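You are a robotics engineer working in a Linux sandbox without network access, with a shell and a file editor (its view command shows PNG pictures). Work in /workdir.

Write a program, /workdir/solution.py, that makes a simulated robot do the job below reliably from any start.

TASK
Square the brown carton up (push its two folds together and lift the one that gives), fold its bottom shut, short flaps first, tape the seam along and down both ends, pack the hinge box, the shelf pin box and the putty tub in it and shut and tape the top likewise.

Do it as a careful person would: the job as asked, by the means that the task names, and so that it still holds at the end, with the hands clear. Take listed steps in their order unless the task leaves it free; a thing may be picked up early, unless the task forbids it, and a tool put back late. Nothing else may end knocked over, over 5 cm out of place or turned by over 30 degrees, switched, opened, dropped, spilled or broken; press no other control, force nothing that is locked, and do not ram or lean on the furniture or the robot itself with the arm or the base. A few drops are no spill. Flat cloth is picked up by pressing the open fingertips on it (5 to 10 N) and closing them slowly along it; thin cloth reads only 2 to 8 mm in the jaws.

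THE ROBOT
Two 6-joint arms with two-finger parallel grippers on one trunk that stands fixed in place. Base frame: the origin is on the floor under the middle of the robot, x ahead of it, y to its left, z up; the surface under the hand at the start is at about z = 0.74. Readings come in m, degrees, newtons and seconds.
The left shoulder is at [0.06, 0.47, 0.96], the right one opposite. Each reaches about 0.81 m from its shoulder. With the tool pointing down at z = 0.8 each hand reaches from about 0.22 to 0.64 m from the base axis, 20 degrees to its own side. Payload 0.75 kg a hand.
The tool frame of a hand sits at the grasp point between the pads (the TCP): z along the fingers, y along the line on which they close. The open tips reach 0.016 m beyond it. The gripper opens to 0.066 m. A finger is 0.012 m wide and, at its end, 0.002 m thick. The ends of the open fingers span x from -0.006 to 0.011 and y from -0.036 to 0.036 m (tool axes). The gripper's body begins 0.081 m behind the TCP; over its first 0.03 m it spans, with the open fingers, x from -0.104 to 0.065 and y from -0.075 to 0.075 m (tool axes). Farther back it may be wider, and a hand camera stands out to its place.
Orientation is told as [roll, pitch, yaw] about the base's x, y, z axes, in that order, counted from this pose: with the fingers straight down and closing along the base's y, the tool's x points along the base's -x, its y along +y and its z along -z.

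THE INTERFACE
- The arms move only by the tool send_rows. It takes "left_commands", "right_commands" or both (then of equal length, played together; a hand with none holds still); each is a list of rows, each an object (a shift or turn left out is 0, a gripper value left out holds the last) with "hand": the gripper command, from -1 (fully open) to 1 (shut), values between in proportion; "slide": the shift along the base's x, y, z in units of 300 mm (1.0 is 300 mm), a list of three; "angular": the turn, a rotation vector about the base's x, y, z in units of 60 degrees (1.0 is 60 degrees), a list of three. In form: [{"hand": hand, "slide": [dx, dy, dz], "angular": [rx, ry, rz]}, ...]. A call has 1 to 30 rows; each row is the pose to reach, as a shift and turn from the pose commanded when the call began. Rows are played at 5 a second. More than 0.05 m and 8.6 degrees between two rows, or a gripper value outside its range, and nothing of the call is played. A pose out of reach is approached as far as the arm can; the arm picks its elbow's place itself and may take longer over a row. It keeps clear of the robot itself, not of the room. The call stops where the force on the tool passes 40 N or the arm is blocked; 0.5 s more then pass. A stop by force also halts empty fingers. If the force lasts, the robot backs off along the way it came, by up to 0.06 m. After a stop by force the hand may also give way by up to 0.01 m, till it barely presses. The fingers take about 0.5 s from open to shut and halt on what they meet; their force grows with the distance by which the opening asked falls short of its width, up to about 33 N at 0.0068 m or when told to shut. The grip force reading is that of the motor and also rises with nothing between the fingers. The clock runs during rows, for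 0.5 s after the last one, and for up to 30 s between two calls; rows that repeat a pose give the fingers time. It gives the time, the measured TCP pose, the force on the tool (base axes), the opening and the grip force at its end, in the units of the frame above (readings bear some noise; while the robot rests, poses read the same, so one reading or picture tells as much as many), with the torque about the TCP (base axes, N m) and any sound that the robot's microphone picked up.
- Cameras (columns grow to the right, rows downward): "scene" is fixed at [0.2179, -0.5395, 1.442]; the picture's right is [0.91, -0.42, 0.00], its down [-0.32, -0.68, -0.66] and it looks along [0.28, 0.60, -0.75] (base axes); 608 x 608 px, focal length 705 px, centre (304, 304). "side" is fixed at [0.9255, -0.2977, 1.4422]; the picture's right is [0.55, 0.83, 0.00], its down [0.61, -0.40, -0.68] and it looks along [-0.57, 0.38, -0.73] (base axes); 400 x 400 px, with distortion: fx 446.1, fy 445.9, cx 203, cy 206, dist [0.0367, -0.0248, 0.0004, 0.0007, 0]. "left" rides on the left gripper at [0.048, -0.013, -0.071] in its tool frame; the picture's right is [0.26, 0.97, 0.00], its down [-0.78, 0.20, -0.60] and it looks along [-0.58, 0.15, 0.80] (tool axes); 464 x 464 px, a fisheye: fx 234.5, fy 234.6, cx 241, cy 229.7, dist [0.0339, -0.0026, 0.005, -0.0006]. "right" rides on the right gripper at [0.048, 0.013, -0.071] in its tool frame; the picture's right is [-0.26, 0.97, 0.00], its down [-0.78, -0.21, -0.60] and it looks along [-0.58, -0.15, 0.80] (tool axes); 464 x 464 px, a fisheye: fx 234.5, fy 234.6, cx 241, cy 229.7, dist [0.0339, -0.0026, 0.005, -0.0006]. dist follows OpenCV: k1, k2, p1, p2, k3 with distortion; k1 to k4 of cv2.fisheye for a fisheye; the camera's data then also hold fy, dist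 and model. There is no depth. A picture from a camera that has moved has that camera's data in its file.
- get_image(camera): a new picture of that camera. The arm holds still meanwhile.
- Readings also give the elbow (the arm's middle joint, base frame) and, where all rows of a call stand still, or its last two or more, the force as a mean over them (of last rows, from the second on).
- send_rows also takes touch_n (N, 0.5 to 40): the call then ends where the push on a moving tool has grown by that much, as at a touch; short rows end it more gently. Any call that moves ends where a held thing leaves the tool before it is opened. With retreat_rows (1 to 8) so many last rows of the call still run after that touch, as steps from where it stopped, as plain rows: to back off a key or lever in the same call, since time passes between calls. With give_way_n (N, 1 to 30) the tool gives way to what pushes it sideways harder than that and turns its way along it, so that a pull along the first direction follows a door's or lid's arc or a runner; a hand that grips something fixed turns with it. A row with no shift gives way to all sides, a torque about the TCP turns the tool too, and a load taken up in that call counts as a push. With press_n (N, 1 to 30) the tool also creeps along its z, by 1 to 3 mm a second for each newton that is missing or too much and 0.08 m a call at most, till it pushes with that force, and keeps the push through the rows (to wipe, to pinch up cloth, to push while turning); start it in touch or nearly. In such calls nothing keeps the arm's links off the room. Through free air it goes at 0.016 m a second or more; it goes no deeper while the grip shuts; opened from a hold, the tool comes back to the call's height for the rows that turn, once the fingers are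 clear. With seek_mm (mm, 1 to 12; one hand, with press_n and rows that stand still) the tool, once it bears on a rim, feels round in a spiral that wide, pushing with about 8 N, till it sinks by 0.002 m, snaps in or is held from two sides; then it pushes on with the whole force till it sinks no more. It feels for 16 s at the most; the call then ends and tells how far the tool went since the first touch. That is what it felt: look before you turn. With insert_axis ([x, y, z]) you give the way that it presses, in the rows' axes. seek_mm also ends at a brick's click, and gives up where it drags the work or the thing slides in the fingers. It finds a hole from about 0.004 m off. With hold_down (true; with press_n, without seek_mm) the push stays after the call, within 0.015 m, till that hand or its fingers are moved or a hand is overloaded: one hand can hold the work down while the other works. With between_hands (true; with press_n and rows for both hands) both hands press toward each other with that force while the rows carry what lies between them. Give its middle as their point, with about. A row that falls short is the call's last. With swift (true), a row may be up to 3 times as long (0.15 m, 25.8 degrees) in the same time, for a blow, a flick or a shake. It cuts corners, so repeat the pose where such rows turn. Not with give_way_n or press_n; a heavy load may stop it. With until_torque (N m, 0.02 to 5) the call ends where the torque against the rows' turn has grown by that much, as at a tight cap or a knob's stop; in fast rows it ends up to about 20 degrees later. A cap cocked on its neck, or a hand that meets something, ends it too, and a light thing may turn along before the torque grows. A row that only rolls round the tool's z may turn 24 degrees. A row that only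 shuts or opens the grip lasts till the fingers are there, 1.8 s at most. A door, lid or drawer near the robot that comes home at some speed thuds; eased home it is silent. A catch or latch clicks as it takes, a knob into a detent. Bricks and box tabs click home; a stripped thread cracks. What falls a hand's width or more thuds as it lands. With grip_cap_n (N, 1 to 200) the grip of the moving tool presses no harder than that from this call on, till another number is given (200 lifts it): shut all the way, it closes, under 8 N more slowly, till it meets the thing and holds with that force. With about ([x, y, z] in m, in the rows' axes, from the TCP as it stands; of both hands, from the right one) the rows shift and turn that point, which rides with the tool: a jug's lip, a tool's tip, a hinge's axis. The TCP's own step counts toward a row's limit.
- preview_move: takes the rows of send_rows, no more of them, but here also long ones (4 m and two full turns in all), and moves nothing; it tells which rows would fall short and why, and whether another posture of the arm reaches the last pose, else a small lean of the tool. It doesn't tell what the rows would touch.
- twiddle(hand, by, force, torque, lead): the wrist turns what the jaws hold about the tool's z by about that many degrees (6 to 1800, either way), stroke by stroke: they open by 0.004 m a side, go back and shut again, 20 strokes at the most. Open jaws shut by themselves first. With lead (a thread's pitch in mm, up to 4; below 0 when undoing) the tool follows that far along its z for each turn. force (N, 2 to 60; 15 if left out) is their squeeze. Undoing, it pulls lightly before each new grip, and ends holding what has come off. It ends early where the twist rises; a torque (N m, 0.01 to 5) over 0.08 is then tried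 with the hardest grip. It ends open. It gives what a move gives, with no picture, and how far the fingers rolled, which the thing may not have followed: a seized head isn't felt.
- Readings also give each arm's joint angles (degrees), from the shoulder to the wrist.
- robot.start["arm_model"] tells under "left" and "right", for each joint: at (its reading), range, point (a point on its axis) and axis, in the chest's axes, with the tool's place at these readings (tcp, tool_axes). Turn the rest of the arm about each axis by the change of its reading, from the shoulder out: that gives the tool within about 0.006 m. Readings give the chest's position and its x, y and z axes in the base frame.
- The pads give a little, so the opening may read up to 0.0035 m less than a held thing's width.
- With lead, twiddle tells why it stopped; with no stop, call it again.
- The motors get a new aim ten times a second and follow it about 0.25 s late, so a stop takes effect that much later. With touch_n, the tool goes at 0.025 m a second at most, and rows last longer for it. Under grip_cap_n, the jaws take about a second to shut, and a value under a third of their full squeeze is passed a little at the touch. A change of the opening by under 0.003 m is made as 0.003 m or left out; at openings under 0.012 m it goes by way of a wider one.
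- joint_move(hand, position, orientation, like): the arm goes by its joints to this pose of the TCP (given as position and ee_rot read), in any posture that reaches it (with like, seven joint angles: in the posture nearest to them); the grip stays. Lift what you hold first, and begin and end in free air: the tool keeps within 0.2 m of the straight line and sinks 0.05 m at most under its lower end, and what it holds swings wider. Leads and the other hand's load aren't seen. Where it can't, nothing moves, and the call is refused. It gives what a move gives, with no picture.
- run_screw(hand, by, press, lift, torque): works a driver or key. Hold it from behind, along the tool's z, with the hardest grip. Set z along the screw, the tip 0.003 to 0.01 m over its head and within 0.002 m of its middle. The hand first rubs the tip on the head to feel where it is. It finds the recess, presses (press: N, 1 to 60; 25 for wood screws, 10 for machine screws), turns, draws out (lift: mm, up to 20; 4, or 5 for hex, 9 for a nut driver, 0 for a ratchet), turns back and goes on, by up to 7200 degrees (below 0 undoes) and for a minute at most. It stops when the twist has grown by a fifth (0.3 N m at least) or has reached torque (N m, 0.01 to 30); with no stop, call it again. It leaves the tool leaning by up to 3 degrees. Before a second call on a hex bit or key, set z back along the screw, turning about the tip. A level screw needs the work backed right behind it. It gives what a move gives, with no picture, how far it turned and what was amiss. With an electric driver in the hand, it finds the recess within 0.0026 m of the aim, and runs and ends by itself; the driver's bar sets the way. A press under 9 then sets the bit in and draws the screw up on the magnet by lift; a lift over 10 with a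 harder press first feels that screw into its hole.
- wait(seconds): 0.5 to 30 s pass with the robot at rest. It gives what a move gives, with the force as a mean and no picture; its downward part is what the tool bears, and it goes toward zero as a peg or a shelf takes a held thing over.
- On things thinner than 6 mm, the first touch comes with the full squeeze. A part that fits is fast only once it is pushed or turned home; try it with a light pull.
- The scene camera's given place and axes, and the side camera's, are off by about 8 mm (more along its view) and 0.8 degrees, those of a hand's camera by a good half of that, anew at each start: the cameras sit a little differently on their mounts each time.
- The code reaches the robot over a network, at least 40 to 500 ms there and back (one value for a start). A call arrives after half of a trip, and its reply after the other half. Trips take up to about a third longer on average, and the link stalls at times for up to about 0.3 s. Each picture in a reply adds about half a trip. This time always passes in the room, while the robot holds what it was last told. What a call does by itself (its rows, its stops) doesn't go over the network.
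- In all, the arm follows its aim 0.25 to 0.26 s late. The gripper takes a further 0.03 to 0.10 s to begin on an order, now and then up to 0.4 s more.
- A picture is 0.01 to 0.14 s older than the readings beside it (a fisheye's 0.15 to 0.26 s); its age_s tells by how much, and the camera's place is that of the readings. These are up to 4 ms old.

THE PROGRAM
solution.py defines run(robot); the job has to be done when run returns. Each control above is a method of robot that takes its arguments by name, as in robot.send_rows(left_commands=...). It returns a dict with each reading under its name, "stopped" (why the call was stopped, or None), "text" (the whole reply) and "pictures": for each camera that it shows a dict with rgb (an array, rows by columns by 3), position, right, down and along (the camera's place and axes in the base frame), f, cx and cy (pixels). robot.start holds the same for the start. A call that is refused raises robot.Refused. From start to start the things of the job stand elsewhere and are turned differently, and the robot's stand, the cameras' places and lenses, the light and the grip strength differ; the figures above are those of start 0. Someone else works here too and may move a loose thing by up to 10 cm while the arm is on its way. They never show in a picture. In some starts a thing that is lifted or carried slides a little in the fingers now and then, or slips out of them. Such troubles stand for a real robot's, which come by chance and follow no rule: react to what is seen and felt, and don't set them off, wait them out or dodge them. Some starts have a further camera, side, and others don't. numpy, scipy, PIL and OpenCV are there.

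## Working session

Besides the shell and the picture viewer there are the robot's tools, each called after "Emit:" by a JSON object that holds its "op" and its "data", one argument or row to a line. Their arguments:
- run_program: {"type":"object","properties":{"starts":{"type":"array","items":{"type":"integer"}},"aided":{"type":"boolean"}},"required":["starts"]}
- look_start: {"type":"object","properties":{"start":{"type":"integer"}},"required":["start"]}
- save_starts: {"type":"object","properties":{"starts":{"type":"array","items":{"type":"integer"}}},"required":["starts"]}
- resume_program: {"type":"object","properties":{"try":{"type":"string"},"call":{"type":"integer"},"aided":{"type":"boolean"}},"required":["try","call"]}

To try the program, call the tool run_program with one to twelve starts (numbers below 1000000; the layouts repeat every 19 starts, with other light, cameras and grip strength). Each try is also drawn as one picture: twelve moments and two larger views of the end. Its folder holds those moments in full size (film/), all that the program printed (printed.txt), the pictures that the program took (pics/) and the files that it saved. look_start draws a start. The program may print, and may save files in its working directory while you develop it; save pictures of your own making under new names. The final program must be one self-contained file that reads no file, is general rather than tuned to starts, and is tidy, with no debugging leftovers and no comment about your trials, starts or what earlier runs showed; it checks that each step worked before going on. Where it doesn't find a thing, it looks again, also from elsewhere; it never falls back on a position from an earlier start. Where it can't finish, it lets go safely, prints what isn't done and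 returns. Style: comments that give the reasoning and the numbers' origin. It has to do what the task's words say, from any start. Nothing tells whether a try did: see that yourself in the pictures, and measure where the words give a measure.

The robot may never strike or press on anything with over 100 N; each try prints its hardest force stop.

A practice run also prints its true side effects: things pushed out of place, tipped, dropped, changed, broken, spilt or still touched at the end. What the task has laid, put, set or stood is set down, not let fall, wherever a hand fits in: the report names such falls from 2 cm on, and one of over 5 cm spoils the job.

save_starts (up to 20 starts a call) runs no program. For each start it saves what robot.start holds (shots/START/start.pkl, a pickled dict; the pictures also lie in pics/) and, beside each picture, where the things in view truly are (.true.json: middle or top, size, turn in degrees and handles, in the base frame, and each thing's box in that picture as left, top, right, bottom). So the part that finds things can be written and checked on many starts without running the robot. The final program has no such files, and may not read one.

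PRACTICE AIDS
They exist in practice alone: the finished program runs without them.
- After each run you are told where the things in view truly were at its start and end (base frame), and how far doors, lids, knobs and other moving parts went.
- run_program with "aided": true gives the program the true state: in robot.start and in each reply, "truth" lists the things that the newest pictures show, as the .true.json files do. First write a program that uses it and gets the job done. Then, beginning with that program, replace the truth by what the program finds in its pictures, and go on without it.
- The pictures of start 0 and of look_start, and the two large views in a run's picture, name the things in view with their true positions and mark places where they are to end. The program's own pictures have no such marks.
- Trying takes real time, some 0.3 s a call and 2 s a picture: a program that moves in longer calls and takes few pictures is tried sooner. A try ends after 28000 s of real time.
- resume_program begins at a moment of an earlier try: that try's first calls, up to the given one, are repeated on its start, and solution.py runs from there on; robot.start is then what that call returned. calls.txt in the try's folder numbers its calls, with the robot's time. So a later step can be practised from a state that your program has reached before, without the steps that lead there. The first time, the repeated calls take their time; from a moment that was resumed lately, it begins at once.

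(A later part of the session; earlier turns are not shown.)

```bash
cd /workdir; cat src/g_pack.py src/c_seen.py
```

```text
# ---------------------------------------------------------------- packing
def over_good(good, top, up=0):
    """Across its width at its middle, 8 mm deep, with the hand pitched as it will be in the carton."""
    yaw = -70 if good.colour is yellow else wrap(atan2(top.R[1, 0], top.R[0, 0]) + 45, 180) - 45
    R = turn(yaw * Z) @ leaning("left", 0, 0, -good.pitch)
    return Pose(top.p + (up - 0.008) * Z - 0.0035 * R[:, 0], R)


def in_carton(carton, good, z):
    """The gripper's 0.15 m rail goes in along the seam, so the hand tilts to reach toward an end. Its pitch keeps
    the bracket over the far flap, and once the camera is inside it moves off the near flap."""
    x, y = good.berth
    return carton.pose(vec(np.interp(z, (-0.03, 0.01), (x, x - 0.014)), y, z), leaning("left", -280 * y, 0, -good.pitch))


def put_in(body, carton, good):
    far = find_good(body, good)
    body.move(left=[over_good(good, far, 0.2), over_good(good, far, 0.06)])
    top, contrast = fit_good(body.look("left"), good)
    if contrast < SURE or np.linalg.norm(top.p - far.p) > 0.035:
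        raise Hindered(f"the {good.name} is no longer where it was seen")
    body.move(0.06, left=over_good(good, top, 0.02))
    body.settle("left")
    body.move(0.04, left=over_good(good, top))
    body.settle("left")
    body.grip("left", SHUT, grip_cap_n=14)      # light card and thin plastic
    if abs(body.left.width - good.size[1]) > 0.006:
        raise Hindered(f"the jaws missed the {good.name}")
    body.move(0.12, left=[over_good(good, top, 0.2), in_carton(carton, good, 0.13)])
    body.settle("left")


def set_down(body, carton, good):
    """The bracket comes to rest on the far flap with the good about a centimetre over the floor."""
    body.move(0.06, left=[in_carton(carton, good, z) for z in (0.13, 0.01, -0.03, 0.13 * abs(good.berth[1]) - 0.072)])
    body.grip("left", opening(good.size[1] + 0.01))
    body.move(0.08, left=[in_carton(carton, good, z) for z in (-0.03, 0.01, 0.13)])


def pack(body, carton, bench, good):
    for _ in range(5):
        carton = shift(body, carton, bench, bench.for_packing, (0.03, 0.035, 13))
        body.move(right=Pose(vec(0.39, carton.y - 0.26, 1.07), leaning("right", 42, 0, 6)))
        try:
            put_in(body, carton, good)
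            set_down(body, carton, good)
        except Hindered as reason:
            print("Backing off:", reason)
            if body.left.pose.p[2] > TABLE + 0.08 and body.left.width > 0.02 and body.left.width < 0.06:
                body.withdraw("left")
                set_down(body, carton, good)
            body.grip("left", OPEN)
            body.withdraw("left")
        body.grip("left", OPEN, grip_cap_n=200)
        carton = find_carton(body, carton)
        if lies_inside(body.look(*HANDS), carton, good):
            return carton
    raise Unfinished(f"the {good.name} is not in the carton")


# ---------------------------------------------------------------- the job
def run(robot):
    body = Body(robot)
    to_do = ["square the carton up", "fold the bottom shut", "tape the bottom",
             *(f"pack the {good.name}" for good in GOODS), "fold the top shut", "tape the top"]
    try:
        for _ in job(body):
            print("Done:", to_do.pop(0))
    except (Unfinished, Hindered) as reason:
        body.right.steer()
        body.withdraw(*HANDS)
        print(f"Gave up, as {reason}. Not done:", "; ".join(to_do))


def job(body):
    """Yields after each of the task's steps."""
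    carton, bench = survey(body), Bench(body)
    carton = square_up(body, carton, bench.middle)
    yield
    carton = tip_over(body, carton, bench)
    carton = fold_shut(body, carton, bench)
    yield
    carton = seal(body, carton, bench)
    yield
    for _ in range(2):
        carton = tip_over(body, carton, bench)
    for good in GOODS:
        carton = pack(body, carton, bench, good)
        yield
    carton = fold_shut(body, carton, bench)
    yield
    seal(body, carton, bench)
    yield
# ---------------------------------------------------------------- fitting shapes to pictures
def quad(a, b, c, d):
    """A face as 24 points, since its edges are curved in a fisheye."""
    return np.concatenate([np.linspace(p, q, 6, endpoint=False) for p, q in ((a, b), (b, c), (c, d), (d, a))])


def block(low, high):
    ring = np.array([(0, 0, 0), (0, 1, 0), (0, 1, 1), (0, 0, 1)])
    return [quad(*(low + np.roll(ring + side * X, k, 1) * np.subtract(high, low))) for k in range(3) for side in (0, 1)]


def disc(centre, radius):
    return np.array([centre + radius * vec(cos(a), sin(a), 0) for a in range(0, 360, 15)])


class Sight:
    """Pictures in which each pixel speaks for a thing's colour (1), against it (-1) or is too dark to tell."""

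    def __init__(self, views, colour):
        self.views, self.votes = views, []
        for view in views:
            rgb = cv2.blur(view.rgb, (3, 3))
            vote = np.clip(colour(rgb), -1, 1)
            self.votes.append(np.float32(vote * np.clip(rgb.max(2) / np.where(vote > 0, 0.1, 0.3) - 0.7, 0, 1)))

    def masks(self, faces):
        for view in self.views:
            mask = np.zeros(view.rgb.shape[:2], np.uint8)
            for polygon in np.int32(view.pixel(faces) * 16):
                cv2.fillPoly(mask, [polygon], 1, shift=4)
            yield mask

    def score(self, faces):
        return sum(cv2.mean(vote, mask)[0] * cv2.countNonZero(mask) for vote, mask in zip(self.votes, self.masks(faces)))

    def contrast(self, faces, width=3):
        """1 if the colour fills so many px within the whole outline and none outside it; 0 by chance."""
        inner, outer, ring = [], [], np.ones((2 * width + 1, 2 * width + 1), np.uint8)
        for vote, mask in zip(self.votes, self.masks(faces)):
            inner += list(vote[mask > cv2.erode(mask, ring)])
            outer += list(vote[mask < cv2.dilate(mask, ring)])
        return sum(s * np.sum(band) / (np.abs(band).sum() + 20) for s, band in ((0.5, inner), (-0.5, outer)))

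    def fit(self, faces_at, guesses, steps):
        """From the best of the guesses, climb to the values whose faces cover the most of the colour."""
        x = np.array(max(guesses, key=lambda guess: self.score(faces_at(guess))), float)
        for scale in (1, -0.4, 0.15):
            simplex = x + scale * np.vstack([0 * x, np.diag(steps)])
            x = minimize(lambda x: -self.score(faces_at(x)), x, method="Nelder-Mead",
                         options={"initial_simplex": simplex, "maxfev": 6 * len(x)**2}).x
        return x

    def spots(self, z, size, count=4):
        """Places at this height above the table round which the colour is densest."""
        step = 0.005
        grid = np.stack(np.meshgrid(np.arange(0.17, 0.66, step), np.arange(-0.62, 0.62, step), [z]), -1)[:, :, 0]
        votes = sum(view.inside(view.pixel(grid)) * sample(vote, view.pixel(grid)).clip(0)
                    for view, vote in zip(self.views, self.votes))
        dense, found = cv2.GaussianBlur(votes, (0, 0), size / step / 3), []
        for _ in range(count):
            found.append(grid[np.unravel_index(dense.argmax(), dense.shape)])
            dense[np.linalg.norm(grid - found[-1], axis=2) < size / 2] = -1
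        return found


# ---------------------------------------------------------------- the carton
END = LONG / 2 + BOARD       # a short wall's outer face


class Carton(namedtuple("Carton", "x y yaw lying short long lower wall", defaults=[90])):
    """The middle of its walls, its heading, whether it lies on a long wall, and by how many degrees the upper
    (if it lies, the far) short and long flaps and the lower ones are folded in."""

    def at(self, place):
        return Carton(*place, *self[3:])

    @property
    def R(self):
        """Its axes: x across the seam, y along it, z out of the upper opening."""
        return turn(self.yaw * Z) @ turn(90 * self.lying * Y)

    @property
    def middle(self):
        height = SHORT / 2 + BOARD if self.lying else HALF_HEIGHT + max(FLAP * cos(self.lower), BOARD / 2)
        return vec(self.x, self.y, TABLE + height)

    @property
    def rim(self):
        """The origin of its axes, midway between the upper long flaps' creases."""
        return self.middle + HALF_HEIGHT * self.R[:, 2]

    def pose(self, p, R, push=(0, 0, 0)):
        return Pose(self.rim + self.R @ p, self.R @ R, self.R @ push)

    def faces(self, flaps=None):
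        """Walls and flaps; flaps gives the four upper ones each its own angle."""
        across = vec(-SHORT * sin(self.wall) - 2 * BOARD, SHORT * cos(self.wall), 0)
        a, b = vec(SHORT / 2 + BOARD, -END, 0), vec(SHORT / 2 + BOARD, END, 0)
        ring, corners = (a, b, b + across, a + across, a), []
        for p, q, angle in zip(ring, ring[1:], flaps or 2 * (self.long, self.short)):
            along = unit(q - p)
            inward, half = vec(-along[1], along[0], 0), (HALF_HEIGHT - BOARD * (np.linalg.norm(q - p) < LONG)) * Z
            # The corners are notched by the card's thickness, and each flap is 6 mm narrower than its wall.
            p, q = p + 0.002 * along + 0.0005 * inward, q - 0.002 * along + 0.0005 * inward
            corners.append((p - half, q - half, q + half, p + half))
            p, q = p + 0.004 * along, q - 0.004 * along
            for s, fold in (1, angle), (-1, self.lower):
                edge = s * half + FLAP * (sin(fold) * inward + s * cos(fold) * Z)
                corners.append((p + s * half, q + s * half, q + edge, p + edge))
        return self.middle + quad(*np.swapaxes(corners, 0, 1)).swapaxes(0, 1) @ self.R.T


def card(rgb):
    return (warmth(rgb) - 0.12) / 0.07


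def fit_carton(views, guesses):
    """The carton in whichever of the guessed states fits the pictures best, and how well."""
    sight, fits = Sight(views, card), []
    for guess in guesses:
        for yaw in guess.yaw + vec(0, -25, 25):
            places = [(guess.x + x, guess.y + y, yaw) for x in (0, -0.06, 0.06) for y in (0, -0.06, 0.06)]
            fits.append(guess.at(sight.fit(lambda x: guess.at(x).faces(), places, (0.02, 0.02, 8))))
    best = max(fits, key=lambda fit: sight.score(fit.faces()))
    flaps = 2 * [best.long, best.short]
    if best.lying and not best.long:
        *place, wall = sight.fit(lambda x: best.at(x[:3])._replace(wall=x[3]).faces(),
                                 [(*best[:3], best.wall)], (0.01, 0.01, 3, 10))
        best = best.at(place)._replace(wall=wall)
    elif not best.lying:
        for i in (0, 2, 1, 3):
            # A flap that is hidden keeps its guess: 20 px have to speak for each 5 degrees of change.
            flaps[i] = max(range(0, 91, 5), key=lambda angle: sight.score(best.faces(flaps[:i] + [angle] + flaps[i + 1:]))
                           - 4 * abs(angle - flaps[i]))
        place = sight.fit(lambda x: best.at(x).faces(flaps), [best[:3]], (0.005, 0.005, 2))
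        best = best.at(place)._replace(long=min(flaps[::2]), short=min(flaps[1::2]))
    return best, sight.contrast(best.faces(flaps))


def bare_spots(views, carton):
    """Of spots 2 cm apart up the right end, along the seam and down the left end, those without tape.
    Tape is warmer by 0.13 or more than the card 5 cm to either side."""
    legs = [[vec(0, s * END, z) for z in (-0.01, -0.03, -0.048)] for s in (-1, 1)]
    spots = legs[0][::-1] + [vec(0, y, BOARD / 2) for y in np.linspace(-0.1, 0.1, 11)] + legs[1]
    across = np.outer((-0.008, 0, 0.008, -0.05, -0.042, 0.042, 0.05), X)
    bare = []
    for number, spot in enumerate(spots):
        view = views[int(spot[1] < 0)]
        seen = warmth(sample(cv2.blur(view.rgb, (3, 3)), view.pixel(carton.rim + (spot + across) @ carton.R.T)))
        if np.median(seen[:3]) - np.median(seen[3:]) < 0.06:
            bare.append(number)
    return bare


# ---------------------------------------------------------------- the tape gun
ROLLER, ROLL, ROLL_RADIUS = vec(0.2346, -0.033, 0), vec(0.129, 0.027, 0), 0.055
GUN_RED = np.array(block(vec(-0.06, -0.0105, -0.014), vec(0.062, 0.0105, 0.014))
                   + [disc(ROLL + 0.026 * Z, 0.038)]) - ROLLER
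GUN_LIES = TABLE + 0.029


def red(rgb):
    r, g, b = np.moveaxis(rgb, 2, 0)
    return (np.minimum(r - g, r - 2 * g + b) / (r + 0.1) - 0.13) / 0.08


def gun_faces(gun):
    return gun.p + GUN_RED @ gun.R.T


def lying_gun(x, y, yaw):
    """The gun's pose from the place of its roll."""
    return Pose(vec(x, y, GUN_LIES) + turn(yaw * Z) @ (ROLLER - ROLL), turn(yaw * Z))


def fit_lying_gun(views):
    sight = Sight(views, red)
    guesses = [(x, y, yaw) for x, y, _ in sight.spots(GUN_LIES + 0.026, 0.07) for yaw in range(-180, 180, 8)]
    gun = lying_gun(*sight.fit(lambda x: gun_faces(lying_gun(*x)), guesses, (0.01, 0.01, 5)))
    return gun, sight.contrast(gun_faces(gun))


def in_jaws(tips, pivot, rock, along, deep):
    """The held gun: turned about the jaws' closing axis and about its handle, with the tips at along, deep."""
    R = tips.R @ DOWN @ turn(180 * Z) @ turn(pivot * Y) @ turn(rock * X)
    return Pose(tips.p + R @ (ROLLER - vec(along, 0, deep)), R)


def fit_held_gun(view, tips):
    """The gun rocks about its handle by 5 degrees either way; the axes that this gives are the middle of that play."""
    sight = Sight([view], red)
    hold = sight.fit(lambda x: gun_faces(in_jaws(tips, *x)),
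                     [(pivot, -3, 0.043, -0.023) for pivot in range(-20, 21, 5)], (3, 3, 0.004, 0.003))
    gun = in_jaws(tips, *hold)
    return Pose(gun.p, in_jaws(tips, hold[0], 0, 0, 0).R), sight.contrast(gun_faces(gun))


# ---------------------------------------------------------------- the goods
def blue(rgb):
    r, g, b = np.moveaxis(rgb, 2, 0)
    return (((b - np.maximum(r, g)) / (b + 0.1) - 0.15) / 0.08).clip(-0.3)


def green(rgb):
    r, g, b = np.moveaxis(rgb, 2, 0)
    return (((g - np.maximum(r, b)) / (g + 1) - 0.1) / 0.04).clip(-0.3)


def yellow(rgb):
    r, g, b = np.moveaxis(rgb, 2, 0)
    return ((np.min([r - b, 2 * g - r - b, 3 * r - 2.5 * g], 0) / (r + 0.2) - 0.16) / 0.08).clip(-0.3)


# Berth: its place on the carton's floor, side by side with 1 cm between. Pitch: that of the hand that sets it there.
Good = namedtuple("Good", "name colour size berth pitch")
GOODS = (Good("hinge box", blue, (0.1, 0.052, 0.036), (0.017, 0.055), 17),
         Good("shelf pin box", green, (0.075, 0.045, 0.03), (0.025, -0.001), 18),
         Good("putty tub", yellow, (0.054, 0.054, 0.04), (0.028, -0.06), 19))
RETURNS_BOARD = TABLE + 0.012


def good_faces(good):
    """What has the good's colour, about the middle of its top: all of a box, the lid of the tub."""
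    if good.colour is yellow:
        return np.array([disc(-depth * Z, good.size[0] / 2) for depth in (0, 0.004, 0.008)])
    return np.array(block(np.multiply(good.size, (-0.5, -0.5, -1)), np.multiply(good.size, (0.5, 0.5, 0))))


def fit_good(views, good):
    sight, fits = Sight(views, good.colour), []
    for x, y, _ in sight.spots(RETURNS_BOARD + good.size[2], good.size[0], 14):
< truncated lines 325-337 >
...hows through the carton's mouth."""
    mouth = carton.rim + quad(*[(0.065 * x, 0.095 * y, FLAP) for x, y in ((1, 1), (1, -1), (-1, -1), (-1, 1))]) @ carton.R.T
    sight = Sight(views, lambda rgb: good.colour(rgb / np.maximum(rgb.max(2, keepdims=True), 0.2)))      # it is shady there
    return sum(np.sum(vote[mask > 0] > 0.5) for vote, mask in zip(sight.votes, sight.masks(mouth[None]))) > 100
```

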